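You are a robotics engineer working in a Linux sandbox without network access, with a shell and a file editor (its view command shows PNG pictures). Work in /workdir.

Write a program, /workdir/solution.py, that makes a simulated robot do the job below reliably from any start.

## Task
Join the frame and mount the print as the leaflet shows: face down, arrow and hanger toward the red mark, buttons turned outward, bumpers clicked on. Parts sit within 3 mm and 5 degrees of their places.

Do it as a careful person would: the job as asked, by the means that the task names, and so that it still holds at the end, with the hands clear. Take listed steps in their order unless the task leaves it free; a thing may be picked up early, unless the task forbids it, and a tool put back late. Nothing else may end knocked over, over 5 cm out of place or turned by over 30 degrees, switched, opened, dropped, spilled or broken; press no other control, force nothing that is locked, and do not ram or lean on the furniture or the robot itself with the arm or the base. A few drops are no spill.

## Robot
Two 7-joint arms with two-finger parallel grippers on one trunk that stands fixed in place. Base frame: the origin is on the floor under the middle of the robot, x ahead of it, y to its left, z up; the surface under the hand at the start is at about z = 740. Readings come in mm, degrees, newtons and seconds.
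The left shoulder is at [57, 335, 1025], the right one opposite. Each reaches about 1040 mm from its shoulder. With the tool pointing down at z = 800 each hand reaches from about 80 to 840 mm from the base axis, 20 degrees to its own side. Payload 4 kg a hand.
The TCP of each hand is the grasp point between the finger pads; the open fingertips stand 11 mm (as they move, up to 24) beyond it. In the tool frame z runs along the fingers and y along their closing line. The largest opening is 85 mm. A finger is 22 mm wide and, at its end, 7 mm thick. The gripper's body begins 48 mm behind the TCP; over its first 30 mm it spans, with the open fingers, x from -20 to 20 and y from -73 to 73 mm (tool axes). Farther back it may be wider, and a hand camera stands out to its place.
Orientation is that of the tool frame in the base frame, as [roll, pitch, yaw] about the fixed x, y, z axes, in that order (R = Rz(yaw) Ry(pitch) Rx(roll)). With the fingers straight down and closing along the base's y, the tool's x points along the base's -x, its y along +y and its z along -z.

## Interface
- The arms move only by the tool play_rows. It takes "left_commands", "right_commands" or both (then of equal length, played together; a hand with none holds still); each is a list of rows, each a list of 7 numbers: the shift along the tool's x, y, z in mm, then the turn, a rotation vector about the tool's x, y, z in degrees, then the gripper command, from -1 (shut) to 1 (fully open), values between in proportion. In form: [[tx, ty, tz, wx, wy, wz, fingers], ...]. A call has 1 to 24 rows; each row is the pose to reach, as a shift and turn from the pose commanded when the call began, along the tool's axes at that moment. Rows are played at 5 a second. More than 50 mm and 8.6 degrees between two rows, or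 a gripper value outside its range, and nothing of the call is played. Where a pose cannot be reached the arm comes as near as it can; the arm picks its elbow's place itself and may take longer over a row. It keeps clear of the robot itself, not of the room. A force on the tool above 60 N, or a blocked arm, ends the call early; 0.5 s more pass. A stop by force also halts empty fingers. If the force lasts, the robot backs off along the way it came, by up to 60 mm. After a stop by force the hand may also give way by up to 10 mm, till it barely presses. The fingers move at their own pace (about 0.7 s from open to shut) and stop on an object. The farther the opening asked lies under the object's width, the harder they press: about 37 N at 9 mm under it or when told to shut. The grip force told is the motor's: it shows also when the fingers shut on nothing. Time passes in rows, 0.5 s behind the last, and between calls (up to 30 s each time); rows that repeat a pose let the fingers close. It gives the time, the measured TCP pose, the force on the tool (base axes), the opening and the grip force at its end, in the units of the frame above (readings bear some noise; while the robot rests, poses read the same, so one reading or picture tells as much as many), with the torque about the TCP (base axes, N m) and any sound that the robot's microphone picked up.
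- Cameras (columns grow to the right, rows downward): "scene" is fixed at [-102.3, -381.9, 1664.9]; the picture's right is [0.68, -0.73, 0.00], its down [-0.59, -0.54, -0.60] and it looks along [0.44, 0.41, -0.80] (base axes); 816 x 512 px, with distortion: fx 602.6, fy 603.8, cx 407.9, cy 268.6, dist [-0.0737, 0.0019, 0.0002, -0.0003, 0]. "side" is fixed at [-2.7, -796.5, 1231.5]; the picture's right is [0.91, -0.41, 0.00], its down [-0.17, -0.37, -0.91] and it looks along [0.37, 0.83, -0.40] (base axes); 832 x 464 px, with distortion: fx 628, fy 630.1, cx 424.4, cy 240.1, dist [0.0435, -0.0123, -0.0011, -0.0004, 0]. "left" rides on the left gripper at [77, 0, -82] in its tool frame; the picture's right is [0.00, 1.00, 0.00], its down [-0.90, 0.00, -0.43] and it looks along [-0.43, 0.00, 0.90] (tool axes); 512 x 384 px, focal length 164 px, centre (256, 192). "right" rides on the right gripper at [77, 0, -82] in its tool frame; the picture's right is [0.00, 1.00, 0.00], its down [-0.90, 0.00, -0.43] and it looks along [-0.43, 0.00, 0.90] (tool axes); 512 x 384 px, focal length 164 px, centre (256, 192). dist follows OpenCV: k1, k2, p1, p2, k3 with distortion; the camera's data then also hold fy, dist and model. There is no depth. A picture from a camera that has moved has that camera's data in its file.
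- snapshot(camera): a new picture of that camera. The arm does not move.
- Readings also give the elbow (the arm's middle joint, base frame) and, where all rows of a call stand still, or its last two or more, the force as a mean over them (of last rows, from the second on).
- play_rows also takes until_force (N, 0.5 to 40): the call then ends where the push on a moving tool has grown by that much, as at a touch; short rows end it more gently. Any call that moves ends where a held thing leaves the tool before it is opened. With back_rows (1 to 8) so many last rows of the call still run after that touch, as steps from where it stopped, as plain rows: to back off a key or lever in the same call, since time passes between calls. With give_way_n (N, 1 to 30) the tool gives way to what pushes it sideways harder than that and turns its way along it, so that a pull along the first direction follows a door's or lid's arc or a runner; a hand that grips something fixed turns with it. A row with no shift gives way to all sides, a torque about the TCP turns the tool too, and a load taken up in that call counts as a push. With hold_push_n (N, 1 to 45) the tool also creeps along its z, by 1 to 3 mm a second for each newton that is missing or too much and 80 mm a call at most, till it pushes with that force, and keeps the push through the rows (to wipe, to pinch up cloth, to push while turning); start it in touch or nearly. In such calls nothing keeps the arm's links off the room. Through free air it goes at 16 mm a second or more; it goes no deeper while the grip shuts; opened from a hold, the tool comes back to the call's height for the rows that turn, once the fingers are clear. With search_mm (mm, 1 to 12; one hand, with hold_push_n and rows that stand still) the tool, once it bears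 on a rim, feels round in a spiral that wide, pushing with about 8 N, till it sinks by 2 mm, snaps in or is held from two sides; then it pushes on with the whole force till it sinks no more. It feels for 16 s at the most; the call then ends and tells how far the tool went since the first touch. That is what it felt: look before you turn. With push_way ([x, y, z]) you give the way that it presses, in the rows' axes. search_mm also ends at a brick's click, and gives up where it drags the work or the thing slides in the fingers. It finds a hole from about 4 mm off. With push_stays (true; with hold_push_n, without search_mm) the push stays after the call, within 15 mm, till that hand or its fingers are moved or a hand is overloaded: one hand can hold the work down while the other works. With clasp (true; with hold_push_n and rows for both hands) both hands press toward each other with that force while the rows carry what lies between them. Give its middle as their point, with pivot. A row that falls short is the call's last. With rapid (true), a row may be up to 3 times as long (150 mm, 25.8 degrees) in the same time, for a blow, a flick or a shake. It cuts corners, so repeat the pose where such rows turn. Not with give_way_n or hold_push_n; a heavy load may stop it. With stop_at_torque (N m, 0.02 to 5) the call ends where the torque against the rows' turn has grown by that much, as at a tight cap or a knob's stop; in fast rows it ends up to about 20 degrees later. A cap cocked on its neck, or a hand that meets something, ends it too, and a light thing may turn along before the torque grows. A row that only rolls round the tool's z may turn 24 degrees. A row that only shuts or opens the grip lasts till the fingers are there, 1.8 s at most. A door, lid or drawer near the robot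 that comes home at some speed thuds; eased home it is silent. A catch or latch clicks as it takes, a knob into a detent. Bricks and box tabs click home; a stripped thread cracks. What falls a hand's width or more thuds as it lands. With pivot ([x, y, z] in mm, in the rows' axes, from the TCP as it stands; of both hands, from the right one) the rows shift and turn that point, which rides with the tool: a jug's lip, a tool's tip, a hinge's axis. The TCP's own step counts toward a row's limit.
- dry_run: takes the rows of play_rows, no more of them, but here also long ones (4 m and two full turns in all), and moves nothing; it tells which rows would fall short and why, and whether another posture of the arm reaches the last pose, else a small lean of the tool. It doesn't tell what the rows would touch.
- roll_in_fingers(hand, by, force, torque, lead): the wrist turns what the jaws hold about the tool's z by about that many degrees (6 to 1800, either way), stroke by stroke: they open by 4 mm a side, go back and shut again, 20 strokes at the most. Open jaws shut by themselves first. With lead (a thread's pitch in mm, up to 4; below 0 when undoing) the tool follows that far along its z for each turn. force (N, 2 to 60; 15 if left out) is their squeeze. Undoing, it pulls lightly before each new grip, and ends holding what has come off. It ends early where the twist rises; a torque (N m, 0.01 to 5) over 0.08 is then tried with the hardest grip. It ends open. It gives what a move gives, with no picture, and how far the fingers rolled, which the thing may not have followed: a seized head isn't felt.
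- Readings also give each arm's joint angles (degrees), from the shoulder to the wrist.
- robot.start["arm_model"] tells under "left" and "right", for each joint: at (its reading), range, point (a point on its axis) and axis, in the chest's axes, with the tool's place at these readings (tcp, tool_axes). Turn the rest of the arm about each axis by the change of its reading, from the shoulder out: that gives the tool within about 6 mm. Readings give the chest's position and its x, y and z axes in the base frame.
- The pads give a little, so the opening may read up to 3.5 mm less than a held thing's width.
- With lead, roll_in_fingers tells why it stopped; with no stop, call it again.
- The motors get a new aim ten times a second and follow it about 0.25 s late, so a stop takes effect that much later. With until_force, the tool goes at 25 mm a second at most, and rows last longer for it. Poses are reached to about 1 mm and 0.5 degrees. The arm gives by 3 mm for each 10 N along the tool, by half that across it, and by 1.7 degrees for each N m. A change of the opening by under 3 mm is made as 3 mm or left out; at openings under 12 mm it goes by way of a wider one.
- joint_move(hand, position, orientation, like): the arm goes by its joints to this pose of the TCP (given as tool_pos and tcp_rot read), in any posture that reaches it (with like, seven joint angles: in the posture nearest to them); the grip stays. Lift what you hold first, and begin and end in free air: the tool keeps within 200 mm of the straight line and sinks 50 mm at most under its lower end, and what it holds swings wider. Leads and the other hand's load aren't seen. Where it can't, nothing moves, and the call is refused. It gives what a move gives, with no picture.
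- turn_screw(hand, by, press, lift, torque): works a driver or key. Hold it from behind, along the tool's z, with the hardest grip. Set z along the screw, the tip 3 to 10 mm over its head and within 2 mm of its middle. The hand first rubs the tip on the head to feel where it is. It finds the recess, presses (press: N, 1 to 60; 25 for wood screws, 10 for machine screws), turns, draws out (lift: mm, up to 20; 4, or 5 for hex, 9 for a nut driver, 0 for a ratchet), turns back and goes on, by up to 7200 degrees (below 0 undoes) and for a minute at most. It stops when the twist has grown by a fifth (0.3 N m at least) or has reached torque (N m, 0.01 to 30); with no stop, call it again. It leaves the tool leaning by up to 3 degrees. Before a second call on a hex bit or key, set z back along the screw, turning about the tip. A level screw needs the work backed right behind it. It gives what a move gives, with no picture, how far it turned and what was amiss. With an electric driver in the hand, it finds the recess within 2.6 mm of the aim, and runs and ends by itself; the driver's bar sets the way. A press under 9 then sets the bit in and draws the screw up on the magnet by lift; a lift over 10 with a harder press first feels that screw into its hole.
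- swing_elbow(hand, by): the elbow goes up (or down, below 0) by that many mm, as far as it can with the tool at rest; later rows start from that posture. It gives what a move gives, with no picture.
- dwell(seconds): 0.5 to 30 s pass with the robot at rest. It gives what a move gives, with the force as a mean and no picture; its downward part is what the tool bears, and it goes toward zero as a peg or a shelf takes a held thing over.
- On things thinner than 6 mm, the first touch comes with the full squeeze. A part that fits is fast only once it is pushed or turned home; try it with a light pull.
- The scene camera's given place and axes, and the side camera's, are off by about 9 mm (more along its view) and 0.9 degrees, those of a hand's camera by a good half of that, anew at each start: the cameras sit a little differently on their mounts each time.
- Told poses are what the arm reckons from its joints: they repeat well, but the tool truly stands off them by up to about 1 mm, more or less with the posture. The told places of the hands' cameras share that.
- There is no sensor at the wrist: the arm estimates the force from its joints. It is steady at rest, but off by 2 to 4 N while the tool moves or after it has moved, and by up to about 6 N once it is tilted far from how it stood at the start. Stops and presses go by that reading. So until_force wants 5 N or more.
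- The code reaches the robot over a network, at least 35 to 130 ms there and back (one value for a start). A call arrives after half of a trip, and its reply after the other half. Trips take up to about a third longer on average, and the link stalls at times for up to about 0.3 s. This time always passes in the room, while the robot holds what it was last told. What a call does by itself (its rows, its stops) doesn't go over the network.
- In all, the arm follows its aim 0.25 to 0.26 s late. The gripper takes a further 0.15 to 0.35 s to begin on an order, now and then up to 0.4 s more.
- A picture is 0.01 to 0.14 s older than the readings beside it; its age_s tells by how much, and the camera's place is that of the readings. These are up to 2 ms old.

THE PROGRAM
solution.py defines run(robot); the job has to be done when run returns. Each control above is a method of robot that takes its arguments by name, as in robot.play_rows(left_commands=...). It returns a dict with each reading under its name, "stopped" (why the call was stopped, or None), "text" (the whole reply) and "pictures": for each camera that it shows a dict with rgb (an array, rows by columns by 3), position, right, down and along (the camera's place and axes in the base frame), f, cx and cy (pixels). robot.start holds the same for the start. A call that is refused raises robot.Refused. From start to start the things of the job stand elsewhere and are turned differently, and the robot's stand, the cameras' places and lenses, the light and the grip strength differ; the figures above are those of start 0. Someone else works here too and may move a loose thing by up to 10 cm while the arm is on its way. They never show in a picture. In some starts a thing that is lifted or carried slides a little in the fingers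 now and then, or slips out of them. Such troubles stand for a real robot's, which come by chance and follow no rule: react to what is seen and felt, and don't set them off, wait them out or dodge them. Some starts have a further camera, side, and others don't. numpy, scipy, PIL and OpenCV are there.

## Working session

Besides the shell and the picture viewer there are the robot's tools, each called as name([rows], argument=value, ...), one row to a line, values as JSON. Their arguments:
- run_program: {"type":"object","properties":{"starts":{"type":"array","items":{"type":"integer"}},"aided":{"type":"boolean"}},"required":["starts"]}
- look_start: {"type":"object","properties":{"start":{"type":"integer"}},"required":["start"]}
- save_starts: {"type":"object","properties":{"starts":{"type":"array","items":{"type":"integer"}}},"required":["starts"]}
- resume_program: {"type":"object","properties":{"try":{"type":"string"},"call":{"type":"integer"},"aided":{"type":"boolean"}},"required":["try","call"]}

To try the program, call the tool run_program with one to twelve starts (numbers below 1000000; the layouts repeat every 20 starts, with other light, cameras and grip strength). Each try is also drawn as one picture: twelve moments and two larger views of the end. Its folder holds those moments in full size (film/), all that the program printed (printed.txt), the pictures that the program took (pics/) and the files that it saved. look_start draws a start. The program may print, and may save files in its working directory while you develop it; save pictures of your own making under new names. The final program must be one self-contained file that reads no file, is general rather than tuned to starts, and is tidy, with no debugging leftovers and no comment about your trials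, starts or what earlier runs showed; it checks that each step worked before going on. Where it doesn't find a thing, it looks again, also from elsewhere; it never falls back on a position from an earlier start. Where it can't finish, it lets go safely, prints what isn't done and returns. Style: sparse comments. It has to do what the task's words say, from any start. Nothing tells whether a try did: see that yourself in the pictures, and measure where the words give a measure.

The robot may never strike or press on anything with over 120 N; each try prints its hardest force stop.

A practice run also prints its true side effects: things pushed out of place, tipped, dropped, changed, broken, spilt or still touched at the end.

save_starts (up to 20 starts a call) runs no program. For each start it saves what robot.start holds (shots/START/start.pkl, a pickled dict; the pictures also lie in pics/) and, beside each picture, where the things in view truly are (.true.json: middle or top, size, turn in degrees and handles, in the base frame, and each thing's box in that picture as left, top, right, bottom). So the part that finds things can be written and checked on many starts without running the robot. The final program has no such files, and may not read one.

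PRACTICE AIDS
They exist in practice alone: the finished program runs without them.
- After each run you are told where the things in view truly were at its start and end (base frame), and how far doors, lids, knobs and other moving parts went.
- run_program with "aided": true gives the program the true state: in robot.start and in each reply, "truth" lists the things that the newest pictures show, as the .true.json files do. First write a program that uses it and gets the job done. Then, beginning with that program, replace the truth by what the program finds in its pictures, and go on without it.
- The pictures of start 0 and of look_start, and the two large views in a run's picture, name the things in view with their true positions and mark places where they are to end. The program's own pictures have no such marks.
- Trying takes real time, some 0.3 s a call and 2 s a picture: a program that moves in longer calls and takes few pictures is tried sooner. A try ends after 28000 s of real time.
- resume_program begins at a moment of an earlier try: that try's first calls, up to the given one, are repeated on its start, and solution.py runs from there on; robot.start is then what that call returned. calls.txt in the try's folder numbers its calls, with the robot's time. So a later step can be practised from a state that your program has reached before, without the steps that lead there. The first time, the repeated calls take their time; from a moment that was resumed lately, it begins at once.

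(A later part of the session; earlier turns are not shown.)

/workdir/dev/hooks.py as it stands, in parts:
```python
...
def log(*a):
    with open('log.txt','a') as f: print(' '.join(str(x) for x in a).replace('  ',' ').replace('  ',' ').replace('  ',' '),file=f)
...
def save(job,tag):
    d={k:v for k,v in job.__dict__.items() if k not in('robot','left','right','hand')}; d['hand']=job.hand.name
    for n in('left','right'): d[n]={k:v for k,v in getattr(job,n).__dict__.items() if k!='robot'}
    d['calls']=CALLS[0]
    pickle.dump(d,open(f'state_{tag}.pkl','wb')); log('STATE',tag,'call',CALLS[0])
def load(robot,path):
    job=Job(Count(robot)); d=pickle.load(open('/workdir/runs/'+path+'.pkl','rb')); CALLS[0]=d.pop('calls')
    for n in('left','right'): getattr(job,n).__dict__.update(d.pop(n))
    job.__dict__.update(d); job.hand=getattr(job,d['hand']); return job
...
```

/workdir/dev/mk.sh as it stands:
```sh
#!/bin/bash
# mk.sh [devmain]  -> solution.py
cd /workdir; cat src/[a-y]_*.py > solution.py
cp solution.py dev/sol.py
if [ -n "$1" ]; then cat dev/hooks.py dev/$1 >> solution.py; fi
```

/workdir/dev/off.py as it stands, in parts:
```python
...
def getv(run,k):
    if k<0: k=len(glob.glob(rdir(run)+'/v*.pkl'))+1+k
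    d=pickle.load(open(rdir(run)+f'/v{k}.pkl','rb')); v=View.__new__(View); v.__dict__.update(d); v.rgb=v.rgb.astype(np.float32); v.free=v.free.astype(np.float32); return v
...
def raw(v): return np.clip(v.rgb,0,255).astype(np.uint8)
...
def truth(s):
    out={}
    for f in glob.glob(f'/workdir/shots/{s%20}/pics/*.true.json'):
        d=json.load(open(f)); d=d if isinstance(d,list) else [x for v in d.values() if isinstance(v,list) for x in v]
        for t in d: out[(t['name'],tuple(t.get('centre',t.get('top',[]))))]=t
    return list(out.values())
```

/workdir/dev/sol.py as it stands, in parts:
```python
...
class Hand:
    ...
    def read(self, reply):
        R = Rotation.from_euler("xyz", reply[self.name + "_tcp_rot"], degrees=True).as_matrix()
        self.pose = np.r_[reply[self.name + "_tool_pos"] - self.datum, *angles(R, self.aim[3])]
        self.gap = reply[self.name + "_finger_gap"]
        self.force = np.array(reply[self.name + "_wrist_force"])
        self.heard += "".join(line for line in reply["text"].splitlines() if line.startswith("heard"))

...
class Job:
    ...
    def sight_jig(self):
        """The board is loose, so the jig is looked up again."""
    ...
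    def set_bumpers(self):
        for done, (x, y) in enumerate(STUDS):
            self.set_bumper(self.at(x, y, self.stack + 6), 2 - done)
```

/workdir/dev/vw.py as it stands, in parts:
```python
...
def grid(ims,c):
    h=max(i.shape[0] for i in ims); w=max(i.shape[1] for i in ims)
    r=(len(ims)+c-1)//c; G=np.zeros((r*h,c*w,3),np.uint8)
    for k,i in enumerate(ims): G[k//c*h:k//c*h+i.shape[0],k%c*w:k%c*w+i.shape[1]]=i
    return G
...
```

```bash
cd /workdir; cat runs/024_start1/log.txt | cut -c1-300; echo; head -30 runs/025_start7/log.txt | cut -c1-260
```

```text
#560 l [446.31 80.94 905. 0.12 0. 0. ] err [-108.43 347.19 225.8 -45.12 -0.07 -0.21] gap 85.2 F [2.4 1.3 0.3] T [-0.03 0.24 -0.04] ['left hand out of reach, approached as far as the arm can: row 18 (row 18: joint 6, 7 at its end (1 is at the s'] q [ -69 52 -129 92 44 118 176]
#561 l [446.31 80.94 905. 0.12 0. 0. ] err [-1.73 0.79 -0.6 0.18 0.3 -0.1 ] gap 85.2 F [-0.4 -0.8 1.6] T [ 0.22 -0.16 -0.14] q [ -6 49 -71 95 49 73 104]
VIEW 1 left [445.87 80.79 904.27 0.3 0.1 -0.2 ]
bumpers [array([336.49, 25.68, 757.5 , 0. , 0.98]), array([431.55, -91.44, 757.5 , 0. , 0.67])]
#564 l [431.55 -91.44 905. 135. 0. 0. ] err [ 11.93 148.48 -0. -116. -0.06 -0.13] gap 22.0 F [0.3 0.2 1.3] T [ 0.15 -0.01 -0.1 ] ['left hand out of reach, approached as far as the arm can: row 3 (row 3: the arm would meet the other arm; shor'] q [ -1 48 -67 92 46 71 86]
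#565 l [431.55 -91.44 905. 135. 0. 0. ] err [ 11.93 148.68 0.2 -116.1 -0.06 -0.13] gap 22.0 F [0.1 0.3 1.5] T [ 0.13 -0.04 -0.1 ] ['left hand out of reach, approached as far as the arm can: row 1 (row 1: the arm would meet the other arm; shor'] q [ -1 48 -67 92 46 71 87]
#566 l [431.55 -91.44 905. 135. 0. 0. ] err [ 11.93 148.68 0.2 -116.1 -0.06 -0.13] gap 22.0 F [0. 0.3 1.2] T [ 0.14 -0.05 -0.1 ] ['left hand out of reach, approached as far as the arm can: row 1 (row 1: the arm would meet the other arm; shor'] q [ -1 48 -67 92 46 71 87]
TROUBLE Trouble('the left hand cannot reach where it was sent')

#560 l [446.31 80.94 905. 0.12 0. 0. ] err [-108.83 347.29 225.3 -44.82 0.42 -0.14] gap 84.8 F [ 3.4 -0.7 -0.2] T [0.39 0.53 0.07] ['left hand out of reach, approached as far as the arm can: row 18 (row 18: joint 6, 7 at its end (1 is at the s'] q [ -69 51 -12
#561 l [446.31 80.94 905. 0.12 0. 0. ] err [-1.23 1.09 0.1 -0.12 0.4 0.1 ] gap 84.8 F [2.3 1.6 0.2] T [-0.26 0.24 0.01] q [ -6 49 -71 94 49 73 105]
VIEW 1 left [445.08 81.73 904.2 -0.1 0.3 -0. ]
bumpers [array([324.63, 91.88, 757.5 , 0. , 1. ]), array([338.97, -31.74, 757.5 , 0. , 0.67]), array([370.79, -96.14, 757.5 , 0. , 0.27])]
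#564 l [324.63 91.88 905. 135. 0. 0. ] err [-0.35 1.15 0.5 0. 0.07 0.07] gap 22.1 F [2.9 0.3 0.1] T [-0.21 0.3 -0.15] q [ 10 23 -42 114 19 50 -17]
#565 l [324.63 91.88 837.76 135. 0. 0. ] err [-1.25 0.25 -0.16 -0.2 0.14 0.28] gap 22.1 F [2.7 0.1 1.7] T [-0.06 0.4 -0.07] q [ 16 30 -35 119 27 39 -24]
VIEW 2 left [323.32 91.68 836.97 134.8 0.07 0.21]
pinch [324.63 91.88 777.76 135. -0. -0. ] 22.0 seen [318.21 92.17 757.5 0. ] [-6.42 0.29 0. 0. ] 0.5677777777777778
#568 l [446.31 80.94 905. 0.12 0. 0. ] err [-0.53 0.59 -0.6 -0.02 -0.4 -0.1 ] gap 85.2 F [1.9 0.4 0. ] T [-0.04 0.21 -0.06] q [ -7 50 -73 95 50 74 104]
VIEW 3 left [445.61 81.31 903.8 0.3 -0.3 -0.3 ]
bumpers [array([324.63, 91.76, 757.5 , 0. , 0.99]), array([338.86, -31.75, 757.5 , 0. , 0.84])]
#571 l [324.63 91.76 905. 135. 0. 0. ] err [-0.05 0.47 0.6 0.3 0. -0.14] gap 22.1 F [2.3 0.4 0.2] T [-0.01 0.27 -0.1 ] q [ 9 23 -44 114 21 51 -19]
#572 l [324.63 91.76 837.76 135. 0. 0. ] err [-0.25 -0.03 0.34 0.1 0.14 0. ] gap 22.1 F [1.9 0.3 0.2] T [0.04 0.31 0.03] q [ 15 30 -37 119 29 39 -26]
VIEW 4 left [323.84 91.69 836.9 135.1 0.07 -0.07]
pinch [324.63 91.76 777.76 135. -0. -0. ] 22.0 seen [318.06 91.87 757.5 0. ] [-6.57 0.1 0. 0. ] 0.4868421052631579
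#575 l [446.31 80.94 905. 0.12 0. 0. ] err [-0.53 -0.11 0.1 -0.12 0.1 0.2 ] gap 85.2 F [ 2.4 0.1 -0.1] T [-0.05 0.34 -0.26] q [ -6 51 -73 94 50 74 104]
VIEW 5 left [445.69 80.61 904.23 0.1 0.1 0.2 ]
bumpers [array([324.45, 91.75, 757.5 , 0. , 1. ]), array([338.71, -31.91, 757.5 , 0. , 0.86])]
#578 l [324.45 91.75 905. 135. 0. 0. ] err [ 0.24 0.69 -0.2 -0.1 -0.14 -0.28] gap 22.1 F [3.2 0. 0.6] T [ 0.17 0.35 -0.16] q [ 9 23 -44 114 21 50 -18]
#579 l [324.45 91.75 837.76 135. 0. 0. ] err [-0.76 -0.41 0.24 -0.2 -0. 0. ] gap 22.1 F [ 3.7 -0.2 -0.3] T [0.06 0.38 0.03] q [ 14 31 -38 119 30 39 -27]
VIEW 6 left [323.33 91.17 837.16 134.8 -0.07 -0.07]
pinch [324.45 91.75 777.76 135. -0. -0. ] 22.0 seen [318.16 92.26 757.5 0. ] [-6.29 0.51 0. 0. ] 0.487012987012987
#582 l [446.31 80.94 905. 0.12 0. 0. ] err [ 0.27 0.79 0.3 0.08 -0.2 0.2 ] gap 85.2 F [2. 0.5 0.5] T [-0.08 0.25 -0.03] q [ -7 51 -74 94 51 75 103]
VIEW 7 left [446.24 80.59 904.16 0.1 -0.2 0.1 ]
bumpers [array([324.71, 91.6 , 757.5 , 0. , 1. ]), array([338.87, -31.97, 757.5 , 0. , 0.85])]
#585 l [324.71 91.6 905. 135. 0. 0. ] err [-0.03 -0.16 -0.4 0.2 0.28 -0.14] gap 22.1 F [ 3.3 -0.3 -0.2] T [0.06 0.53 0.01] q [ 8 24 -46 114 22 51 -21]
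#586 l [324.71 91.6 837.76 135. 0. 0. ] err [-0.33 -0.46 -0.56 0.1 -0.14 0.14] gap 22.1 F [ 3.4 -0.4 0.5] T [-0.07 0.61 -0.01] q [ 14 31 -39 119 30 40 -27]
VIEW 8 left [324.14 91.09 836.6 135.1 -0.14 0.14]
pinch [324.71 91.6 777.76 135. -0. -0. ] 22.0 seen [318.14 92.43 757.5 0. ] [-6.57 0.83 0. 0. ] 0.6413502109704641
#589 l [446.31 80.94 905. 0.12 0. 0. ] err [-0.13 -0.21 0.4 -0.12 -0.3 0.1 ] gap 85.2 F [ 2.7 -0.4 0.3] T [ 0.1 0.35 -0.03] q [ -7 52 -76 94 52 76 102]
```

```bash
cd /workdir; cat >> dev/hooks.py <<'E'
def match(robot,pattern):
    import glob
    def off(d):
        st=pickle.load(open(d,'rb'))
        return sum(np.abs(st[n]['pose'][:3]+st[n]['datum']-robot.start[n+'_tool_pos']).max() for n in('left','right'))
    ds=sorted(glob.glob('/workdir/runs/'+pattern+'.pkl'),key=off); log('MATCH',[(d[14:-4],round(off(d),2)) for d in ds[:3]])
    assert off(ds[0])<2.5
    return load(robot,ds[0][14:-4])
E
cat > dev/b2.py <<'E'
def run(robot):
    job=match(robot,'023_*/state_buttons')
    try:
        job.set_bumpers(); job.sight_jig(); log('DONE')
    except Trouble as e:
        log('TROUBLE',repr(e)); print(e)
E
dev/mk.sh b2.py; python - <<'E'
import pickle,glob,numpy as np
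for d in sorted(glob.glob('/workdir/runs/023_*/state_buttons.pkl')):
    st=pickle.load(open(d,'rb')); print(d,[ (st[n]['pose'][:3]+st[n]['datum']).round(1) for n in('left','right')])
E
tail -3 runs/023_start1/calls.txt; sed -n 565,569p runs/023_start1/calls.txt; head -3 runs/024_start1/calls.txt; sed -n 565,570p runs/024_start1/calls.txt
```

```text
/workdir/runs/023_start1/state_buttons.pkl [array([ 420.7,  430.4, 1070.5]), array([521.5,  12.5, 823.3])]
/workdir/runs/023_start10/state_buttons.pkl [array([443.3, 189.8, 822.9]), array([ 420.8, -429.1, 1068.9])]
/workdir/runs/023_start13/state_buttons.pkl [array([ 419.9,  431.3, 1069. ]), array([520.8,  11.2, 823.8])]
/workdir/runs/023_start16/state_buttons.pkl [array([ 420.3,  429.6, 1070.5]), array([521.5,  12.1, 823.2])]
/workdir/runs/023_start3/state_buttons.pkl [array([394.2, 190.5, 822.8]), array([ 418.7, -429.6, 1069.8])]
/workdir/runs/023_start7/state_buttons.pkl [array([ 420.4,  430.9, 1070.3]), array([597.9,  39.7, 823.4])]
/workdir/runs/023_start8/state_buttons.pkl [array([444.8, 189.1, 822.7]), array([ 419.9, -428.8, 1070.3])]
576 836.4 s play_rows
577 838.0 s play_rows
578 839.5 s play_rows
565 821.6 s play_rows
566 822.8 s dwell
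567 822.9 s snapshot
568 826.0 s play_rows
569 827.2 s dwell
1 2.8 s joint_move
2 5.9 s joint_move
3 9.1 s play_rows
565 821.6 s play_rows
566 822.8 s dwell
567 822.9 s snapshot
568 827.5 s play_rows
569 830.5 s play_rows
570 831.6 s dwell
```

```bash
cd /workdir; python - <<'E'
s=open('dev/hooks.py').read()
s=s[:s.index('def match(')]
open('dev/hooks.py','w').write(s)
E
cat > dev/b2.py <<'E'
def run(robot):
    job=load(robot,WHICH)
    log(WHICH,robot.start.get('right_tool_pos'),job.right.pose)
    try:
        job.set_bumpers(); job.sight_jig(); log('DONE')
    except Trouble as e:
        log('TROUBLE',repr(e)); print(e)
E
cat > dev/mk.sh <<'E'
#!/bin/bash
# mk.sh [devmain [state]]  -> solution.py
cd /workdir; cat src/[a-y]_*.py > solution.py
cp solution.py dev/sol.py
if [ -n "$1" ]; then cat dev/hooks.py dev/$1 >> solution.py; echo "WHICH='$2'" >> solution.py; fi
E
dev/mk.sh b2.py 023_start1/state_buttons
```

```text
(no output)
```

resume_program(try="023_start1", call=567, aided=true)

```text
start 1: the program ran to its end; ended at 906 s after 64 calls; force stops 0; side effects: none; picture: runs/026_start1/film.png
truly, at the start (base frame, mm): long moulding middle [597.0, -293.0, 761.0], turned -65.0 degrees; long moulding middle [394.0, -272.0, 761.0], turned 92.0 degrees; short moulding middle [485.0, -250.0, 761.0], turned -90.0 degrees; short moulding middle [314.0, -296.0, 761.0], turned -107.0 degrees; butterfly key middle [314.0, 74.0, 758.0], turned 99.0 degrees; butterfly key middle [337.0, 119.0, 758.0], turned 178.0 degrees; butterfly key middle [354.0, -105.0, 758.0], turned 15.0 degrees; butterfly key middle [302.0, -46.0, 758.0], turned 15.0 degrees; acrylic sheet middle [302.0, 345.0, 817.0], turned -90.0 degrees; large window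 mount middle [388.0, 345.0, 817.0], turned -90.0 degrees; river print middle [473.0, 345.0, 817.0], turned 90.0 degrees; buttoned back middle [557.0, 345.0, 817.0], turned -90.0 degrees; wall bumper middle [333.0, 18.0, 757.0], turned 72.0 degrees; wall bumper middle [431.0, -107.0, 757.0], turned 49.0 degrees; upper right frame button middle [554.0, 303.0, 871.0], turned to -0.0 degrees (shut 90.0, open 0.0); right frame button middle [555.0, 266.0, 815.0], turned to 0.0 degrees (shut 90.0, open 0.0)
truly, at the end (base frame, mm): long moulding middle [390.0, 50.0, 771.0], turned -90.0 degrees; long moulding middle [545.0, 50.0, 771.0], turned 90.0 degrees; short moulding middle [467.0, 152.0, 771.0], turned -180.0 degrees; short moulding middle [468.0, -52.0, 771.0], turned 0.0 degrees; butterfly key middle [548.0, 156.0, 775.0], turned 135.0 degrees; butterfly key middle [386.0, 156.0, 775.0], turned -135.0 degrees; butterfly key middle [386.0, -56.0, 775.0], turned -45.0 degrees; butterfly key middle [548.0, -56.0, 775.0], turned 46.0 degrees; river print middle [466.0, 51.0, 771.0], turned -90.0 degrees; buttoned back middle [468.0, 49.0, 776.0], turned -90.0 degrees; wall bumper middle [430.0, -19.0, 780.0], turned 42.0 degrees; wall bumper middle [430.0, 117.0, 780.0], turned 64.0 degrees; lower right frame button middle [412.0, 8.0, 779.0], turned to 90.0 degrees (shut 90.0, open 0.0); upper right frame button middle [524.0, 9.0, 779.0], turned to 90.0 degrees (shut 90.0, open 0.0); right frame button middle [468.0, -32.0, 779.0], turned to 90.0 degrees (shut 90.0, open 0.0); joining jig middle [467.0, 50.0, 761.0], turned -90.0 degrees
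truly, parts that move: upper right frame button turns from 90 (shut) to 0 (open) degrees: -0 at the start, -0 to 90 on the way, 90 at the end; right frame button turns from 90 (shut) to 0 (open) degrees: 0 at the start, 0 to 90 on the way, 90 at the end; upper left frame button turns from 90 (shut) to 0 (open) degrees: 90 at the start, 90 to 90 on the way, 90 at the end; lower right frame button turns from 90 (shut) to 0 (open) degrees: 90 at the start, 90 to 90 on the way, 90 at the end; lower left frame button turns from 90 (shut) to 0 (open) degrees: 89.7 at the start, 89.7 to 89.7 on the way, 89.7 at the end; left frame button turns from 90 (shut) to 0 (open) degrees: 90 at the start, 90 to 90 on the way, 90 at the end
```

```bash
cd /workdir; grep -A4 -E "^pinch" runs/026_start1/log.txt | cut -c1-200;  grep -E "^(grip|foot|stud|!!|pressed|stands|bumpers)" runs/026_start1/log.txt | cut -c1-200; dev/mk.sh b2.py 023_start7/state_buttons
```

```text
pinch [ 333.13 17.5 777.76 -150. 0. -0. ] 22.0 seen [333.21 17.52 757.5 0. ] [0.09 0.02 0. 0. ] 0.6666666666666666
#575 r [ 333.21 17.52 795.76 -150. 0. 0. ] err [-0.21 0.08 -0.56 -0.1 -0.01 0.22] gap 22.0 F [-0.2 -0.8 0.9] T [ 0.15 -0.17 0.01] q [ 46 38 -8 106 8 37 -29]
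#576 r [ 333.21 17.52 777.76 -150. 0. 0. ] err [ 0.69 -0.02 0.04 -0. -0.07 -0.27] gap 22.0 F [-0.4 -1.1 -0.2] T [ 0.25 -0.07 0.04] {'until_force': 7} q [ 47 40 -7 107 8 34 -29]
#577 r [ 333.21 17.52 777.76 -150. 0. 0. ] err [ 0.69 -0.22 -0.06 -0. -0.16 -0.32] gap 14.0 F [-0.5 -1. -0.1] T [ 0.23 -0.09 0.05] {'bears': True} q [ 47 40 -7 107 8 34 -29]
grip [ 0.48 -0. -25.7 0. ] 14.0
--
pinch [ 431.27 -107.44 777.76 -105. 0. -0. ] 22.0 seen [ 431.06 -107.44 757.5 0. ] [-0.22 0. 0. 0. ] 0.6666666666666666
#607 r [ 431.06 -107.44 795.76 -105. 0. 0. ] err [ 0.14 0.64 0.24 -0.1 0. 0. ] gap 21.6 F [-0.1 -1.2 0. ] T [0.26 0.02 0.02] q [ 18 38 -18 108 19 37 27]
#608 r [ 430.94 -107.95 795.76 -105. 0. 0. ] err [ 0.06 0.35 -0.06 -0.1 0. 0. ] gap 21.6 F [-0.5 -1.4 0.4] T [ 0.28 -0.12 0.07] q [ 18 38 -18 108 19 37 27]
#609 r [ 430.94 -107.95 777.76 -105. 0. 0. ] err [ 0.36 0.25 -0.16 -0.1 0. 0. ] gap 21.6 F [-0.3 -1.7 -0.3] T [ 0.21 -0.15 -0.03] {'until_force': 7} q [ 19 40 -17 108 20 34 26]
#610 r [ 430.94 -107.95 777.76 -105. 0. 0. ] err [ 0.46 0.15 -0.46 -0.1 0. 0. ] gap 13.7 F [ 0.1 -1.9 -0.1] T [ 0.29 -0.11 0. ] {'bears': True} q [ 19 40 -17 108 20 34 26]
bumpers [array([333.13, 17.5 , 757.5 , 0. , 1. ]), array([366.65, 144.19, 767.5 , 0. , 0.21]), array([ 431.26, -107.54, 757.5 , 0. , 0.67])]
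grip [ 0.48 -0. -25.7 0. ] 14.0
stud [ 0.91 -1.25 0. 0. ]
foot 0.3000000000000682 [-0.7 -1.9 3.5] [-0.79 -0.12 20. ]
stands 0.6999999999999318
pressed -1.6000000000000227 [-7.4 -6.7 35.5]
bumpers [array([ 431.27, -107.44, 757.5 , 0. , 0.67])]
grip [ -0.26 -0. -25.3 0. ] 13.7
stud [ 0.76 -1.11 0. 0. ]
foot 0.5 [-0.7 -1. 4.1] [ 0.03 -0.12 19.8 ]
stands 0.6999999999999318
pressed -1.7000000000000455 [-6.3 -8.7 34.5]
```

```bash
cd /workdir; head -1 runs/026_start1/log.txt; cat >> dev/hooks.py <<'E'
def match(robot,pattern):
    import glob
    def off(d):
        n=pickle.load(open(d,'rb'))['calls']
        return abs(float(open(os.path.dirname(d)+'/calls.txt').read().split('\n')[n-1].split()[1])-robot.start['time_s'])
    ds=sorted(glob.glob('/workdir/runs/'+pattern+'.pkl'),key=off); log('MATCH',robot.start['time_s'],[(d[14:-4],round(off(d),2)) for d in ds[:3]])
    assert off(ds[0])<2
    return load(robot,ds[0][14:-4])
E
cat > dev/b2.py <<'E'
def run(robot):
    job=match(robot,WHICH)
    try:
        job.set_bumpers(); job.sight_jig(); log('DONE')
    except Trouble as e:
        log('TROUBLE',repr(e)); print(e)
E
dev/mk.sh b2.py '023_*/state_buttons'; for s in 1 3 7 8 10 13 16; do n=$(grep "STATE buttons" runs/023_start$s/log.txt | cut -d' ' -f4); sed -n ${n}p runs/023_start$s/calls.txt; done
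```

```text
023_start1/state_buttons [521.6, 12.5, 823.5] [521.5 12.5 823.2 -89.9 -0.1 -0. ]
567 822.9 s snapshot
591 851.2 s snapshot
515 691.2 s snapshot
548 773.5 s snapshot
559 823.5 s snapshot
543 751.1 s snapshot
549 773.7 s snapshot
```

resume_program(try="023_start7", call=515)

```text
start 7: the program ran to its end; ended at 770 s after 62 calls; force stops 0; side effects: none; picture: runs/027_start7/film.png
truly, at the start (base frame, mm): long moulding middle [577.0, -335.0, 761.0], turned 78.0 degrees; long moulding middle [405.0, -300.0, 761.0], turned -90.0 degrees; short moulding middle [485.0, -300.0, 761.0], turned -90.0 degrees; short moulding middle [295.0, -332.0, 761.0], turned -122.0 degrees; butterfly key middle [301.0, 0.0, 758.0], turned -33.0 degrees; butterfly key middle [328.0, -100.0, 758.0], turned 79.0 degrees; butterfly key middle [338.0, 26.0, 758.0], turned -93.0 degrees; butterfly key middle [302.0, -130.0, 758.0], turned -90.0 degrees; acrylic sheet middle [302.0, 295.0, 817.0], turned -90.0 degrees; large window mount middle [388.0, 295.0, 817.0], turned -90.0 degrees; river print middle [473.0, 295.0, 817.0], turned 90.0 degrees; buttoned back middle [557.0, 295.0, 817.0], turned -90.0 degrees; wall bumper middle [318.0, 90.0, 757.0], turned -122.0 degrees; wall bumper middle [333.0, -40.0, 757.0], turned 20.0 degrees; upper right frame button middle [554.0, 253.0, 871.0], turned to -0.0 degrees (shut 90.0, open 0.0); right frame button middle [555.0, 216.0, 815.0], turned to 0.0 degrees (shut 90.0, open 0.0)
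truly, at the end (base frame, mm): long moulding middle [545.0, 1.0, 771.0], turned 90.0 degrees; long moulding middle [390.0, 1.0, 771.0], turned -90.0 degrees; short moulding middle [467.0, 103.0, 771.0], turned -180.0 degrees; short moulding middle [468.0, -102.0, 771.0], turned 0.0 degrees; butterfly key middle [386.0, 106.0, 775.0], turned 44.0 degrees; butterfly key middle [548.0, 107.0, 775.0], turned 137.0 degrees; butterfly key middle [549.0, -105.0, 775.0], turned -135.0 degrees; butterfly key middle [387.0, -106.0, 775.0], turned -48.0 degrees; river print middle [467.0, 2.0, 771.0], turned -90.0 degrees; buttoned back middle [467.0, -1.0, 776.0], turned -90.0 degrees; wall bumper middle [429.0, -69.0, 780.0], turned -166.0 degrees; wall bumper middle [428.0, 67.0, 780.0], turned -11.0 degrees; upper right frame button middle [523.0, -40.0, 779.0], turned to 90.0 degrees (shut 90.0, open 0.0); lower right frame button middle [411.0, -41.0, 779.0], turned to 90.0 degrees (shut 90.0, open 0.0); right frame button middle [468.0, -81.0, 779.0], turned to 90.0 degrees (shut 90.0, open 0.0); joining jig middle [467.0, 0.0, 761.0], turned -90.0 degrees
truly, parts that move: upper right frame button turns from 90 (shut) to 0 (open) degrees: -0 at the start, -0 to 90 on the way, 90 at the end; right frame button turns from 90 (shut) to 0 (open) degrees: 0 at the start, 0 to 90 on the way, 90 at the end; upper left frame button turns from 90 (shut) to 0 (open) degrees: 90 at the start, 90 to 90 on the way, 90 at the end; left frame button turns from 90 (shut) to 0 (open) degrees: 90 at the start, 90 to 90 on the way, 90 at the end; lower right frame button turns from 90 (shut) to 0 (open) degrees: 90 at the start, 90 to 90 on the way, 90 at the end; lower left frame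 button turns from 90 (shut) to 0 (open) degrees: 90 at the start, 90 to 90 on the way, 90 at the end
```

resume_program(try="023_start13", call=543)

```text
start 13: the program ran to its end; ended at 836 s after 70 calls; force stops 0; side effects: none; picture: runs/028_start13/film.png
truly, at the start (base frame, mm): long moulding middle [568.0, -217.0, 761.0], turned -93.0 degrees; long moulding middle [396.0, -224.0, 761.0], turned 89.0 degrees; short moulding middle [507.0, -240.0, 761.0], turned -90.0 degrees; short moulding middle [288.0, -239.0, 761.0], turned 121.0 degrees; butterfly key middle [332.0, 139.0, 758.0], turned -167.0 degrees; butterfly key middle [332.0, -73.0, 758.0], turned 155.0 degrees; butterfly key middle [431.0, 209.0, 758.0], turned -141.0 degrees; butterfly key middle [302.0, -80.0, 758.0], turned -90.0 degrees; acrylic sheet middle [302.0, 345.0, 817.0], turned -90.0 degrees; large window mount middle [388.0, 345.0, 817.0], turned -90.0 degrees; river print middle [473.0, 345.0, 817.0], turned 90.0 degrees; buttoned back middle [558.0, 345.0, 817.0], turned -90.0 degrees; wall bumper middle [509.0, 204.0, 757.0], turned 12.0 degrees; wall bumper middle [334.0, 1.0, 757.0], turned 88.0 degrees; upper right frame button middle [554.0, 303.0, 871.0], turned to -0.0 degrees (shut 90.0, open 0.0); upper left frame button middle [554.0, 383.0, 871.0], turned to -0.0 degrees (shut 90.0, open 0.0)
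truly, at the end (base frame, mm): long moulding middle [390.0, 50.0, 771.0], turned -90.0 degrees; long moulding middle [544.0, 50.0, 771.0], turned 90.0 degrees; short moulding middle [467.0, 152.0, 771.0], turned 180.0 degrees; short moulding middle [467.0, -52.0, 771.0], turned 0.0 degrees; butterfly key middle [548.0, -56.0, 775.0], turned -135.0 degrees; butterfly key middle [548.0, 156.0, 775.0], turned 136.0 degrees; butterfly key middle [386.0, -56.0, 775.0], turned -44.0 degrees; butterfly key middle [386.0, 156.0, 775.0], turned -136.0 degrees; acrylic sheet middle [466.0, 51.0, 768.0], turned -90.0 degrees; large window mount middle [466.0, 51.0, 770.0], turned -90.0 degrees; river print middle [466.0, 51.0, 771.0], turned -90.0 degrees; buttoned back middle [466.0, 50.0, 776.0], turned -90.0 degrees; wall bumper middle [428.0, 118.0, 780.0], turned 27.0 degrees; wall bumper middle [428.0, -18.0, 780.0], turned 72.0 degrees; upper right frame button middle [522.0, 10.0, 779.0], turned to 90.0 degrees (shut 90.0, open 0.0); right frame button middle [466.0, -31.0, 779.0], turned to 90.0 degrees (shut 90.0, open 0.0)
truly, parts that move: upper right frame button turns from 90 (shut) to 0 (open) degrees: -0 at the start, -0 to 90 on the way, 90 at the end; upper left frame button turns from 90 (shut) to 0 (open) degrees: -0 at the start, -0 to 90 on the way, 90 at the end; right frame button turns from 90 (shut) to 0 (open) degrees: 0 at the start, 0 to 90 on the way, 90 at the end; left frame button turns from 90 (shut) to 0 (open) degrees: 0 at the start, 0 to 89.4 on the way, 89.4 at the end; lower right frame button turns from 90 (shut) to 0 (open) degrees: 90 at the start, 90 to 90 on the way, 90 at the end; lower left frame button turns from 90 (shut)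 to 0 (open) degrees: 90 at the start, 90 to 90 on the way, 90 at the end
```

resume_program(try="023_start16", call=549)

```text
start 16: the program ran to its end; ended at 856 s after 61 calls; force stops 0; side effects: none; picture: runs/029_start16/film.png
truly, at the start (base frame, mm): long moulding middle [565.0, -250.0, 761.0], turned -90.0 degrees; long moulding middle [408.0, -286.0, 761.0], turned 93.0 degrees; short moulding middle [485.0, -319.0, 761.0], turned 104.0 degrees; short moulding middle [287.0, -254.0, 761.0], turned 119.0 degrees; butterfly key middle [310.0, 163.0, 758.0], turned -91.0 degrees; butterfly key middle [310.0, 200.0, 758.0], turned 90.0 degrees; butterfly key middle [328.0, -25.0, 758.0], turned 65.0 degrees; butterfly key middle [302.0, -80.0, 758.0], turned -90.0 degrees; acrylic sheet middle [302.0, 345.0, 817.0], turned -90.0 degrees; large window mount middle [388.0, 345.0, 817.0], turned -90.0 degrees; river print middle [473.0, 345.0, 817.0], turned 90.0 degrees; buttoned back middle [557.0, 345.0, 817.0], turned -90.0 degrees; wall bumper middle [312.0, 73.0, 757.0], turned -109.0 degrees; wall bumper middle [302.0, 25.0, 757.0], turned -90.0 degrees; upper right frame button middle [554.0, 303.0, 871.0], turned to -0.0 degrees (shut 90.0, open 0.0); right frame button middle [555.0, 266.0, 815.0], turned to -0.0 degrees (shut 90.0, open 0.0)
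truly, at the end (base frame, mm): long moulding middle [391.0, 50.0, 771.0], turned -90.0 degrees; long moulding middle [545.0, 50.0, 771.0], turned 90.0 degrees; short moulding middle [468.0, 152.0, 771.0], turned -180.0 degrees; short moulding middle [468.0, -53.0, 771.0], turned 0.0 degrees; butterfly key middle [549.0, 156.0, 775.0], turned -47.0 degrees; butterfly key middle [387.0, -56.0, 775.0], turned 135.0 degrees; butterfly key middle [550.0, -56.0, 775.0], turned 44.0 degrees; butterfly key middle [387.0, 156.0, 775.0], turned -135.0 degrees; acrylic sheet middle [467.0, 51.0, 768.0], turned -90.0 degrees; large window mount middle [467.0, 51.0, 770.0], turned -90.0 degrees; river print middle [467.0, 50.0, 771.0], turned -90.0 degrees; buttoned back middle [468.0, 49.0, 776.0], turned -90.0 degrees; wall bumper middle [430.0, 117.0, 780.0], turned -154.0 degrees; wall bumper middle [430.0, -19.0, 780.0], turned -135.0 degrees; lower right frame button middle [412.0, 8.0, 779.0], turned to 89.9 degrees (shut 90.0, open 0.0); upper right frame button middle [524.0, 9.0, 779.0], turned to 90.0 degrees (shut 90.0, open 0.0)
truly, parts that move: upper right frame button turns from 90 (shut) to 0 (open) degrees: -0 at the start, -0 to 90 on the way, 90 at the end; right frame button turns from 90 (shut) to 0 (open) degrees: -0 at the start, -0 to 90 on the way, 90 at the end; upper left frame button turns from 90 (shut) to 0 (open) degrees: -0 at the start, -0 to 90 on the way, 90 at the end; lower right frame button turns from 90 (shut) to 0 (open) degrees: 0 at the start, 0 to 89.9 on the way, 89.9 at the end; left frame button turns from 90 (shut) to 0 (open) degrees: 0 at the start, 0 to 90 on the way, 90 at the end; lower left frame button turns from 90 (shut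) to 0 (open) degrees: 0 at the start, 0 to 89.8 on the way, 89.8 at the end
```

```bash
cd /workdir; tail -14 runs/023_start0/log.txt | cut -c1-420; echo; grep -n -B8 -A6 '!!' runs/023_start5/log.txt | cut -c1-260 | head -50
```

```text
VIEW 42 right [417.32 28.44 879.66 -90.1 0.1 0.1 ]
jig [-0.1 -0.58 0. -0.16] 0.9615384615384616
#305 r [417.52 48.59 930. -90.04 0. 0. ] err [ 0.58 -0.29 0.1 -0.06 0.1 0.1 ] gap 85.2 F [ 2.4 0.7 -0.3] T [-0.17 0.22 -0.17] q [ 26 39 -35 80 23 68 26]
#306 r [252.62 199.03 915. -90.04 90. -0.06] err [-0.12 -0.43 0.1 0.01 -0.07 -0.1 ] gap 25.9 F [2.9 3.4 2. ] T [-0.1 0.08 0.4 ] q [ 7 88 -57 131 40 -57 59]
#307 r [252.63 214.03 855. -90.04 90. -0.06] err [-0.03 0.17 -0. 0.16 -0.16 0.06] gap 25.9 F [4.1 3.8 2.8] T [-0.18 0.11 0.66] q [ 8 96 -54 125 47 -55 59]
#308 r [252.65 244.03 855. -90.04 90. -0.06] err [-0.05 0.27 0.8 0.18 -0.14 0.06] gap 25.9 F [3.6 2.8 3.4] T [-0.36 -0.02 0.51] {'until_force': 7} q [ 12 96 -55 121 44 -55 58]
#309 r [252.65 244.03 855. -90.04 90. -0.06] err [-0.05 0.27 0.9 -0.02 0.08 0.06] gap 1.9 F [3.6 3.9 3.7] T [-0.45 0. 0.48] {'bears': True} q [ 12 96 -56 120 45 -55 58]
edge False 1.9
[('acrylic sheet', [252.0, 345.0, 817.0], -90.0, 90, None)]
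#311 r [252.65 244.03 905. -90.04 90. -0.06] err [-0.45 0.97 -0.8 0.14 -0. 0.22] gap 1.9 F [3.2 3.5 1.9] T [-0.18 0.04 0.51] q [ 12 90 -59 124 38 -55 58]
#312 r [252.5 18.7 930. -90.04 90. -0.06] err [ 1.3 48.5 -4.9 0.15 -0.07 0.53] gap 1.9 F [2.2 3.4 1.8] T [-0.25 0.22 0.36] ['right hand out of reach, approached as far as the arm can: row 5 (row 5: joint 4 at its end (1 is at the shoul'] q [-21 98 -60 145 41 -39 74]
#313 r [252.5 18.7 930. -90.04 90. -0.06] err [ 0.5 47. -5.1 0.44 -0. 0.69] gap 1.9 F [1.9 3.4 2.7] T [-0.42 0.17 0.24] ['right hand out of reach, approached as far as the arm can: row 1 (row 1: joint 4 at its end (1 is at the shoul'] q [-22 99 -61 145 41 -39 76]
#314 r [252.5 18.7 930. -90.04 90. -0.06] err [ 1.3 45.3 -5.6 0.4 0.08 0.53] gap 1.9 F [2.2 2.7 1.8] T [-0.16 0.21 0.35] ['right hand out of reach, approached as far as the arm can: row 1 (row 1: joint 4 at its end (1 is at the shoul'] q [-22 99 -61 145 40 -38 76]
TROUBLE Trouble('the right hand cannot reach where it was sent')

89-#105 r [ 438.43 -298.45 960. -89.91 0. 0. ] err [-0.73 0.05 -0.2 -0.39 -0.1 -0.1 ] gap 85.3 F [-0.4 0.5 1.1] T [-0.01 0. -0.03] q [-17 17 -28 105 10 60 75]
90-VIEW 18 right [ 438.3 -297.78 958.97 -90.3 -0.2 0. ]
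91-#108 r [ 595.22 -338.99 835. -119.85 0. 0. ] err [ 0.08 0.09 -0.9 -0.05 0.06 0.31] gap 85.3 F [-0.6 -0.2 1.1] T [ 0.01 -0.18 0.11] q [-10 44 -15 84 13 54 52]
92-VIEW 19 right [ 595.41 -338.8 834.03 -119.8 0.01 0.22]
93-#111 r [ 594.62 -338.81 798.46 -119.92 0. 0. ] err [-0.52 0.01 0.44 0.22 -0. -0. ] gap 42.4 F [-0.5 0.1 1.1] T [-0.11 -0.08 -0.11] q [ -9 47 -14 86 14 49 51]
94-#112 r [ 594.62 -338.81 782.55 -119.92 0. 0. ] err [-0.02 0.51 -0.76 0.22 -0. -0. ] gap 42.4 F [ 0. -1.1 1.3] T [ 0.22 0.05 -0.09] {'until_force': 8} q [ -9 48 -14 86 14 47 50]
95-#113 r [ 594.62 -338.81 782.55 -119.92 0. 0. ] err [-0.12 0.21 0.14 0.22 -0. -0. ] gap 28.1 F [-0.1 -1.2 1. ] T [ 0.24 0.06 -0.07] {'bears': True} q [ -9 48 -14 86 14 47 50]
96-#114 r [ 594.62 -338.81 835. -119.92 0. 0. ] err [ 0.28 0.01 -0. 0.12 -0. -0. ] gap 28.1 F [ 0.6 -0.3 0.9] T [ 0.1 0.07 -0.09] q [-10 44 -15 84 13 54 52]
97:!! r [468. -28.4 835. -89.91 0. 0. ] pose [468. -27.3 834.8 -90. -0.2 0. ] Lost('a part slipped out of the right hand')
98-#116 r [468. -27.3 834.8 -90. -0.2 0. ] err [ 0. -0.1 -0.1 -0.1 0.1 0.1] gap 42.1 F [0.1 0.3 1.3] T [ 0.01 0.07 -0.04] {'bears': True} q [ 23 42 -22 90 18 52 39]
99-#117 r [468. -27.3 860. -89.91 0. 0. ] err [ 0. -0.1 0.4 -0.19 -0.1 0. ] gap 42.1 F [-0.5 -0.8 1.4] T [ 0.14 -0.06 -0.01] q [ 23 40 -22 88 17 55 39]
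100-#118 r [ 438.43 -298.45 960. -89.91 0. 0. ] err [ 0.37 0.95 -0.4 0.01 0.2 0. ] gap 85.3 F [0. 0.1 2. ] T [ 0.05 -0.1 -0.16] q [-15 17 -26 105 8 60 77]
101-VIEW 20 right [ 439.43 -297.21 959.03 -89.9 0.2 0. ]
102-#121 r [ 438.55 -378.44 900. -89.91 0. 0. ] err [ 0.15 0.24 -1.1 0.01 0.3 0.2 ] gap 85.3 F [-1.2 0.2 -0.5] T [ 0.08 -0.17 0.1 ] q [-24 22 -22 110 10 49 87]
103-VIEW 21 right [ 439.63 -377.76 898.76 -89.9 0.1 0. ]
```

```bash
cd /workdir; grep -H -B2 'Lost' runs/*/log.txt | grep -v TROUBLE | sed 's/runs\///; s/log.txt//' | cut -c1-170 | grep -v '^--' | awk 'NR%3!=1' | head -60
```

```text
019_start6/-#238 r [ 309.94 95.56 905. -203.71 0. 0. ] err [-0.14 0.14 0.9 0.01 -0.05 0.13] gap 11.2 F [ 0.4 -1.4 -1.1] T [ 0.38 -0.06 -0.08] q [ 51 34 -14 88 9 59 -90]
019_start6/:!! r [ 466.85 -50.61 905. -134.97 0. 0. ] pose [ 354.6 53.4 904.6 -184.4 -0.19 0.12] Lost('a part slipped out of the right hand')
023_start5/-#114 r [ 594.62 -338.81 835. -119.92 0. 0. ] err [ 0.28 0.01 -0. 0.12 -0. -0. ] gap 28.1 F [ 0.6 -0.3 0.9] T [ 0.1 0.07 -0.09] q [-10 44 -15 84 13 54 52]
023_start5/:!! r [468. -28.4 835. -89.91 0. 0. ] pose [468. -27.3 834.8 -90. -0.2 0. ] Lost('a part slipped out of the right hand')
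023_start8/-grip [ -0.02 -0. -29.3 0. ] 14.0
023_start8/:!! l [343.7 -8.9 831.26 135. 0. 0. ] pose [343.46 -9.02 831.5 134.9 -0. -0.28] Lost('a part slipped out of the left hand')
```

```bash
cd /workdir; for s in 1 3 7 8 10 13 16; do echo == $s; grep -E "^\[\('(acr|.*mount|.*print|.*back)" runs/023_start$s/log.txt | awk 'NR%3==2' | cut -c1-120 | tr '\n' ' '; echo; done; grep -H ^held runs/023*/log.txt | cut -c6-150
```

```text
== 1
[('acrylic sheet', [469.0, 48.0, 837.0], -85.0, 27, None)] [('large window mount', [468.0, 48.0, 838.0], -85.0, 27, None)] [('river print', [468.0, 46.0, 838.0], -86.0, 27, None)] [('buttoned back', [469.0, 50.0, 841.0], -85.0, 27, None)] 
== 3
[('acrylic sheet', [418.0, 149.0, 838.0], -85.0, 27, None)] [('large window mount', [418.0, 149.0, 839.0], -85.0, 27, None)] [('river print', [417.0, 149.0, 838.0], -85.0, 27, None)] [('buttoned back', [417.0, 149.0, 842.0], -85.0, 27, None)] 
== 7
[('acrylic sheet', [469.0, -1.0, 838.0], -85.0, 27, None)] [('large window mount', [470.0, -1.0, 837.0], -85.0, 27, None)] [('river print', [471.0, -2.0, 837.0], -85.0, 27, None)] [('buttoned back', [470.0, 0.0, 841.0], -85.0, 27, None)] 
== 8
[('acrylic sheet', [469.0, 148.0, 838.0], -85.0, 27, None)] [('large window mount', [472.0, 152.0, 837.0], -88.0, 27, None)] [('river print', [470.0, 148.0, 839.0], -85.0, 27, None)] [('buttoned back', [469.0, 149.0, 843.0], -85.0, 27, None)] 
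== 10
[('acrylic sheet', [468.0, 149.0, 838.0], -85.0, 27, None)] [('large window mount', [469.0, 148.0, 838.0], -85.0, 27, None)] [('river print', [469.0, 148.0, 838.0], -85.0, 27, None)] [('buttoned back', [468.0, 150.0, 842.0], -85.0, 27, None)] 
== 13
[('acrylic sheet', [467.0, 47.0, 839.0], -85.0, 27, None)] [('large window mount', [468.0, 48.0, 839.0], -86.0, 27, None)] [('river print', [467.0, 47.0, 839.0], -86.0, 27, None)] [('buttoned back', [468.0, 48.0, 842.0], -85.0, 27, None)] 
== 16
[('acrylic sheet', [469.0, 49.0, 837.0], -85.0, 27, None)] [('large window mount', [470.0, 49.0, 838.0], -86.0, 27, None)] [('river print', [469.0, 46.0, 839.0], -85.0, 27, None)] [('buttoned back', [470.0, 49.0, 841.0], -85.0, 27, None)] 
023_start0/log.txt:held [ -0.04 -0.01 -11.7 179.91] [ 0.18 0.07 -10.66 180.02 -0.05] 0.941747572815534
023_start0/log.txt:held [ -0.02 -0.05 -10.9 -0.04] [ 0.57 -0.1 -10.13 -0.06 0.53] 0.9371980676328503
023_start0/log.txt:held [ -0.16 0.26 -11.9 0.02] [ 0.23 -0.09 -10.9 0.02 -0.14] 0.9931506849315068
023_start0/log.txt:held [ -0.08 -0.25 -11.4 179.76] [ -0.25 0.01 -10.36 179.79 0.02] 0.9932885906040269
023_start1/log.txt:held [ 0.04 -0.16 -12. -179.99] [ -48.65 -0.13 -11.47 -179.77 -1.16] 0.9804878048780488
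023_start1/log.txt:held [ -0.17 0.1 -11.2 -0.09] [ -0.35 -0.44 -11.63 -0.13 0.91] 0.9381443298969072
023_start1/log.txt:held [ -0.22 0.11 -11.6 -0.02] [ -0.3 -0.47 -11.81 -0.05 0.75] 0.9841269841269841
023_start1/log.txt:held [ -0.72 0.88 -10.9 -0.12] [ -0.66 -0.52 -11.13 -0.22 0.44] 0.9920634920634921
023_start10/log.txt:held [ -0.16 0.81 -11.6 179.97] [ 0.1 0.11 -11.15 180.2 -0.44] 0.9362745098039216
023_start10/log.txt:held [ -0.29 -0.97 -11.3 -0.24] [ 0.74 -0.49 -10.77 -0.39 0.28] 0.9313725490196079
023_start10/log.txt:held [ -0.09 0.49 -10.7 -0.13] [-0.53 0.06 -9.83 -0.12 -0.43] 0.9530201342281879
023_start10/log.txt:held [ 0.07 0.05 -11.8 -179.95] [ -0.13 0.42 -10.78 -179.96 0.32] 0.9722222222222222
023_start13/log.txt:held [ 0.64 -0.39 -12. -179.99] [ 0.58 0.24 -11.56 -179.86 -0.79] 0.9223300970873787
023_start13/log.txt:held [ 0.4 0.69 -11.4 0.01] [ 0.5 -0.15 -11.34 -0.02 0.6 ] 0.9261083743842364
023_start13/log.txt:held [ 0.15 -1.04 -11.3 0.03] [ 0.04 -0.14 -10.59 -0.03 0.06] 0.9375
023_start13/log.txt:held [ -0.05 -0.37 -12. 179.88] [ 0.02 0.19 -11.05 180.07 -0.31] 1.0
023_start16/log.txt:held [ 0.19 -0.31 -11.7 179.76] [ -0.25 0.01 -11.49 180.18 -0.56] 0.9390862944162437
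023_start16/log.txt:held [ 0.21 0.09 -11.4 0.1 ] [ -0.45 -0.41 -10.77 -0. 0.23] 0.9393939393939394
023_start16/log.txt:held [ -0.43 -0.13 -11.2 0.2 ] [ 0.48 -0.13 -10.14 0.13 0.3 ] 1.0
023_start16/log.txt:held [ -0.25 -0.04 -12.1 -179.81] [ -1.5 -0.21 -11.31 -180.19 -0.06] 1.0
023_start2/log.txt:held [ 0.1 -0.37 -12. 0.09] [ 0.73 -0.4 -11.8 -0.06 1.01] 0.9382022471910112
023_start2/log.txt:held [ -0.25 -0.02 -11.6 0.09] [ -0.61 0.21 -11.83 0.14 0.3 ] 0.9395604395604396
023_start2/log.txt:held [ 0.16 -0. -12.3 -0.16] [ 0.87 -0.33 -11.27 -0.22 0.31] 0.9915254237288136
023_start2/log.txt:held [ -0.04 0.13 -11.7 0.03] [ 0.18 -0.42 -10.69 -0.17 0.57] 0.9915966386554622
023_start3/log.txt:held [ 0.38 -0.08 -12. 0.07] [ 0.2 -0.03 -12.41 -0.04 0.94] 0.9320388349514563
023_start3/log.txt:held [ 0.1 0.45 -11.2 -179.77] [ 0.34 0.35 -11.07 -179.8 -0.56] 0.9317073170731708
023_start3/log.txt:held [ -0.24 0.29 -11.3 -0.04] [ -0.23 0.07 -10.71 0. -0.28] 0.9790209790209791
023_start3/log.txt:held [ 0.06 0.19 -12.1 -0.04] [ 0.13 0.05 -11.82 -0.01 -0.32] 0.9714285714285714
023_start5/log.txt:held [ 0.09 0.64 -11.6 179.97] [ 0.7 0.39 -11.56 180.09 -0.87] 0.9323671497584541
023_start7/log.txt:held [ 0.53 0.15 -12. 179.85] [ 0.09 -0.02 -11.62 179.93 -0.8 ] 0.9383886255924171
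023_start7/log.txt:held [ 0.49 0.45 -11.3 -0.04] [ 0.21 -0.21 -10.79 -0.39 0.61] 0.9333333333333333
023_start7/log.txt:held [ -0.51 -0.62 -11.5 0.13] [ -0.57 -0.08 -10.3 -0.01 0.55] 0.9668874172185431
023_start7/log.txt:held [ 0.17 -0.12 -12.5 0.06] [ -0.01 -0.18 -11.65 -0.16 -0.08] 0.972972972972973
023_start8/log.txt:held [ -0.13 0.04 -12.1 -0.02] [-1.39 -0.57 -8.72 -0.25 1.58] 0.9364161849710982
023_start8/log.txt:held [ -0.13 -0.02 -11.6 0.1 ] [-1.76 -0.43 -8.51 -0.12 2.03] 0.9367816091954023
023_start8/log.txt:held [ 0.48 0.44 -11.8 0.12] [ 0.93 -0.06 -10.55 0.19 -0.96] 0.9781021897810219
023_start8/log.txt:held [ -0.22 -0.29 -12.1 180. ] [ -0.45 0.25 -9.8 180.27 -2.28] 0.990990990990991
```

```bash
cd /workdir/dev; cat > /tmp/a.py <<'E'
import sys; sys.path.insert(0,'/workdir/dev')
from off import *
for s in range(20):
    T=truth(s); J=[t for t in T if 'jig' in t['name']]
    j=np.array(J[0]['centre']) if J else np.zeros(3)
    print(s,j[:2],[(t['name'][:6],*(np.array(t['centre'])-j)[:2].astype(int).tolist(),t['yaw']) for t in T if any(k in t['name'] for k in('sheet','mount','print','back'))])
print({t['name'] for s in range(20) for t in truth(s)})
E
python /tmp/a.py; grep -A22 "STATE keys" ../runs/023_start3/log.txt | grep VIEW
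```

```text
0 [0. 0.] [('acryli', 252, 345, -90.0), ('large ', 338, 345, -90.0), ('river ', 423, 345, 90.0), ('button', 507, 345, -90.0)]
1 [0. 0.] [('acryli', 302, 345, -90.0), ('large ', 388, 345, -90.0), ('river ', 473, 345, 90.0), ('button', 557, 345, -90.0)]
2 [0. 0.] [('acryli', 252, 345, -90.0), ('large ', 338, 345, -90.0), ('river ', 423, 345, 90.0), ('button', 507, 345, -90.0)]
3 [0. 0.] [('acryli', 252, 445, -90.0), ('large ', 338, 445, -90.0), ('river ', 423, 445, 90.0), ('button', 507, 445, -90.0)]
4 [0. 0.] [('acryli', 252, 445, -90.0), ('large ', 338, 445, -90.0), ('river ', 423, 445, 90.0), ('button', 507, 445, -90.0)]
5 [0. 0.] [('acryli', 302, 295, -90.0), ('large ', 388, 295, -90.0), ('river ', 473, 295, 90.0), ('button', 557, 295, -90.0)]
6 [467. -50.] [('acryli', -165, 295, -90.0), ('large ', -79, 295, -90.0), ('river ', 6, 295, 90.0), ('button', 90, 295, -90.0)]
7 [0. 0.] [('acryli', 302, 295, -90.0), ('large ', 388, 295, -90.0), ('river ', 473, 295, 90.0), ('button', 557, 295, -90.0)]
8 [0. 0.] [('acryli', 302, 445, -90.0), ('large ', 388, 445, -90.0), ('river ', 473, 445, 90.0), ('button', 557, 445, -90.0)]
9 [0. 0.] [('acryli', 252, 345, -90.0), ('large ', 338, 345, -90.0), ('river ', 423, 345, 90.0), ('button', 507, 345, -90.0)]
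10 [0. 0.] [('acryli', 302, 445, -90.0), ('large ', 388, 445, -90.0), ('river ', 473, 445, 90.0), ('button', 557, 445, -90.0)]
11 [0. 0.] [('acryli', 252, 345, -90.0), ('large ', 338, 345, -90.0), ('river ', 423, 345, 90.0), ('button', 508, 345, -90.0)]
12 [0. 0.] [('acryli', 302, 395, -90.0), ('large ', 388, 395, -90.0), ('river ', 473, 395, 90.0), ('button', 557, 395, -90.0)]
13 [0. 0.] [('acryli', 302, 345, -90.0), ('large ', 388, 345, -90.0), ('river ', 473, 345, 90.0), ('button', 558, 345, -90.0)]
14 [0. 0.] [('acryli', 302, 295, -90.0), ('large ', 388, 295, -90.0), ('river ', 473, 295, 90.0), ('button', 557, 295, -90.0)]
15 [0. 0.] [('acryli', 252, 395, -90.0), ('large ', 338, 395, -90.0), ('river ', 423, 395, 90.0), ('button', 508, 395, -90.0)]
16 [0. 0.] [('acryli', 302, 345, -90.0), ('large ', 388, 345, -90.0), ('river ', 473, 345, 90.0), ('button', 557, 345, -90.0)]
17 [0. 0.] [('acryli', 302, 345, -90.0), ('large ', 388, 345, -90.0), ('river ', 473, 345, 90.0), ('button', 557, 345, -90.0)]
18 [0. 0.] [('acryli', 302, 295, -90.0), ('large ', 388, 295, -90.0), ('river ', 473, 295, 90.0), ('button', 557, 295, -90.0)]
19 [0. 0.] [('acryli', 302, 345, -90.0), ('large ', 388, 345, -90.0), ('river ', 473, 345, 90.0), ('button', 557, 345, -90.0)]
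{'short moulding', 'large window mount', 'wall bumper', 'upper left frame button', 'right frame button', 'long moulding', 'joining jig', 'butterfly key', 'river print', 'upper right frame button', 'buttoned back', 'acrylic sheet', 'joining board'}
VIEW 46 left [292.84 443.29 929.56 0.6 -0.1 0.1 ]
VIEW 47 left [372.74 444.26 928.36 0.5 -0.1 0.1 ]
VIEW 48 left [457.79 444.57 928.8 0.1 0. 0. ]
VIEW 49 left [542.19 445.17 929.2 0.1 0. 0. ]
VIEW 50 right [417.86 128.9 878.2 -89.7 -0. 0.1 ]
```

```bash
cd /workdir/dev; cat > /tmp/a.py <<'E'
import sys,re; sys.path.insert(0,'/workdir/dev')
from off import *
def rackviews(s):
    L=open(f'/workdir/runs/023_start{s}/log.txt').read().split('STATE keys')[1]
    return [getv((23,s),int(k)) for k in re.findall(r'VIEW (\d+) left',L)[:4]]
if __name__=='__main__':
    vw.save('a',vw.grid([raw(v) for s in (3,7) for v in rackviews(s)],4))
E
cp /tmp/a.py rk.py; python /tmp/a.py
```

```text
(no output)
```

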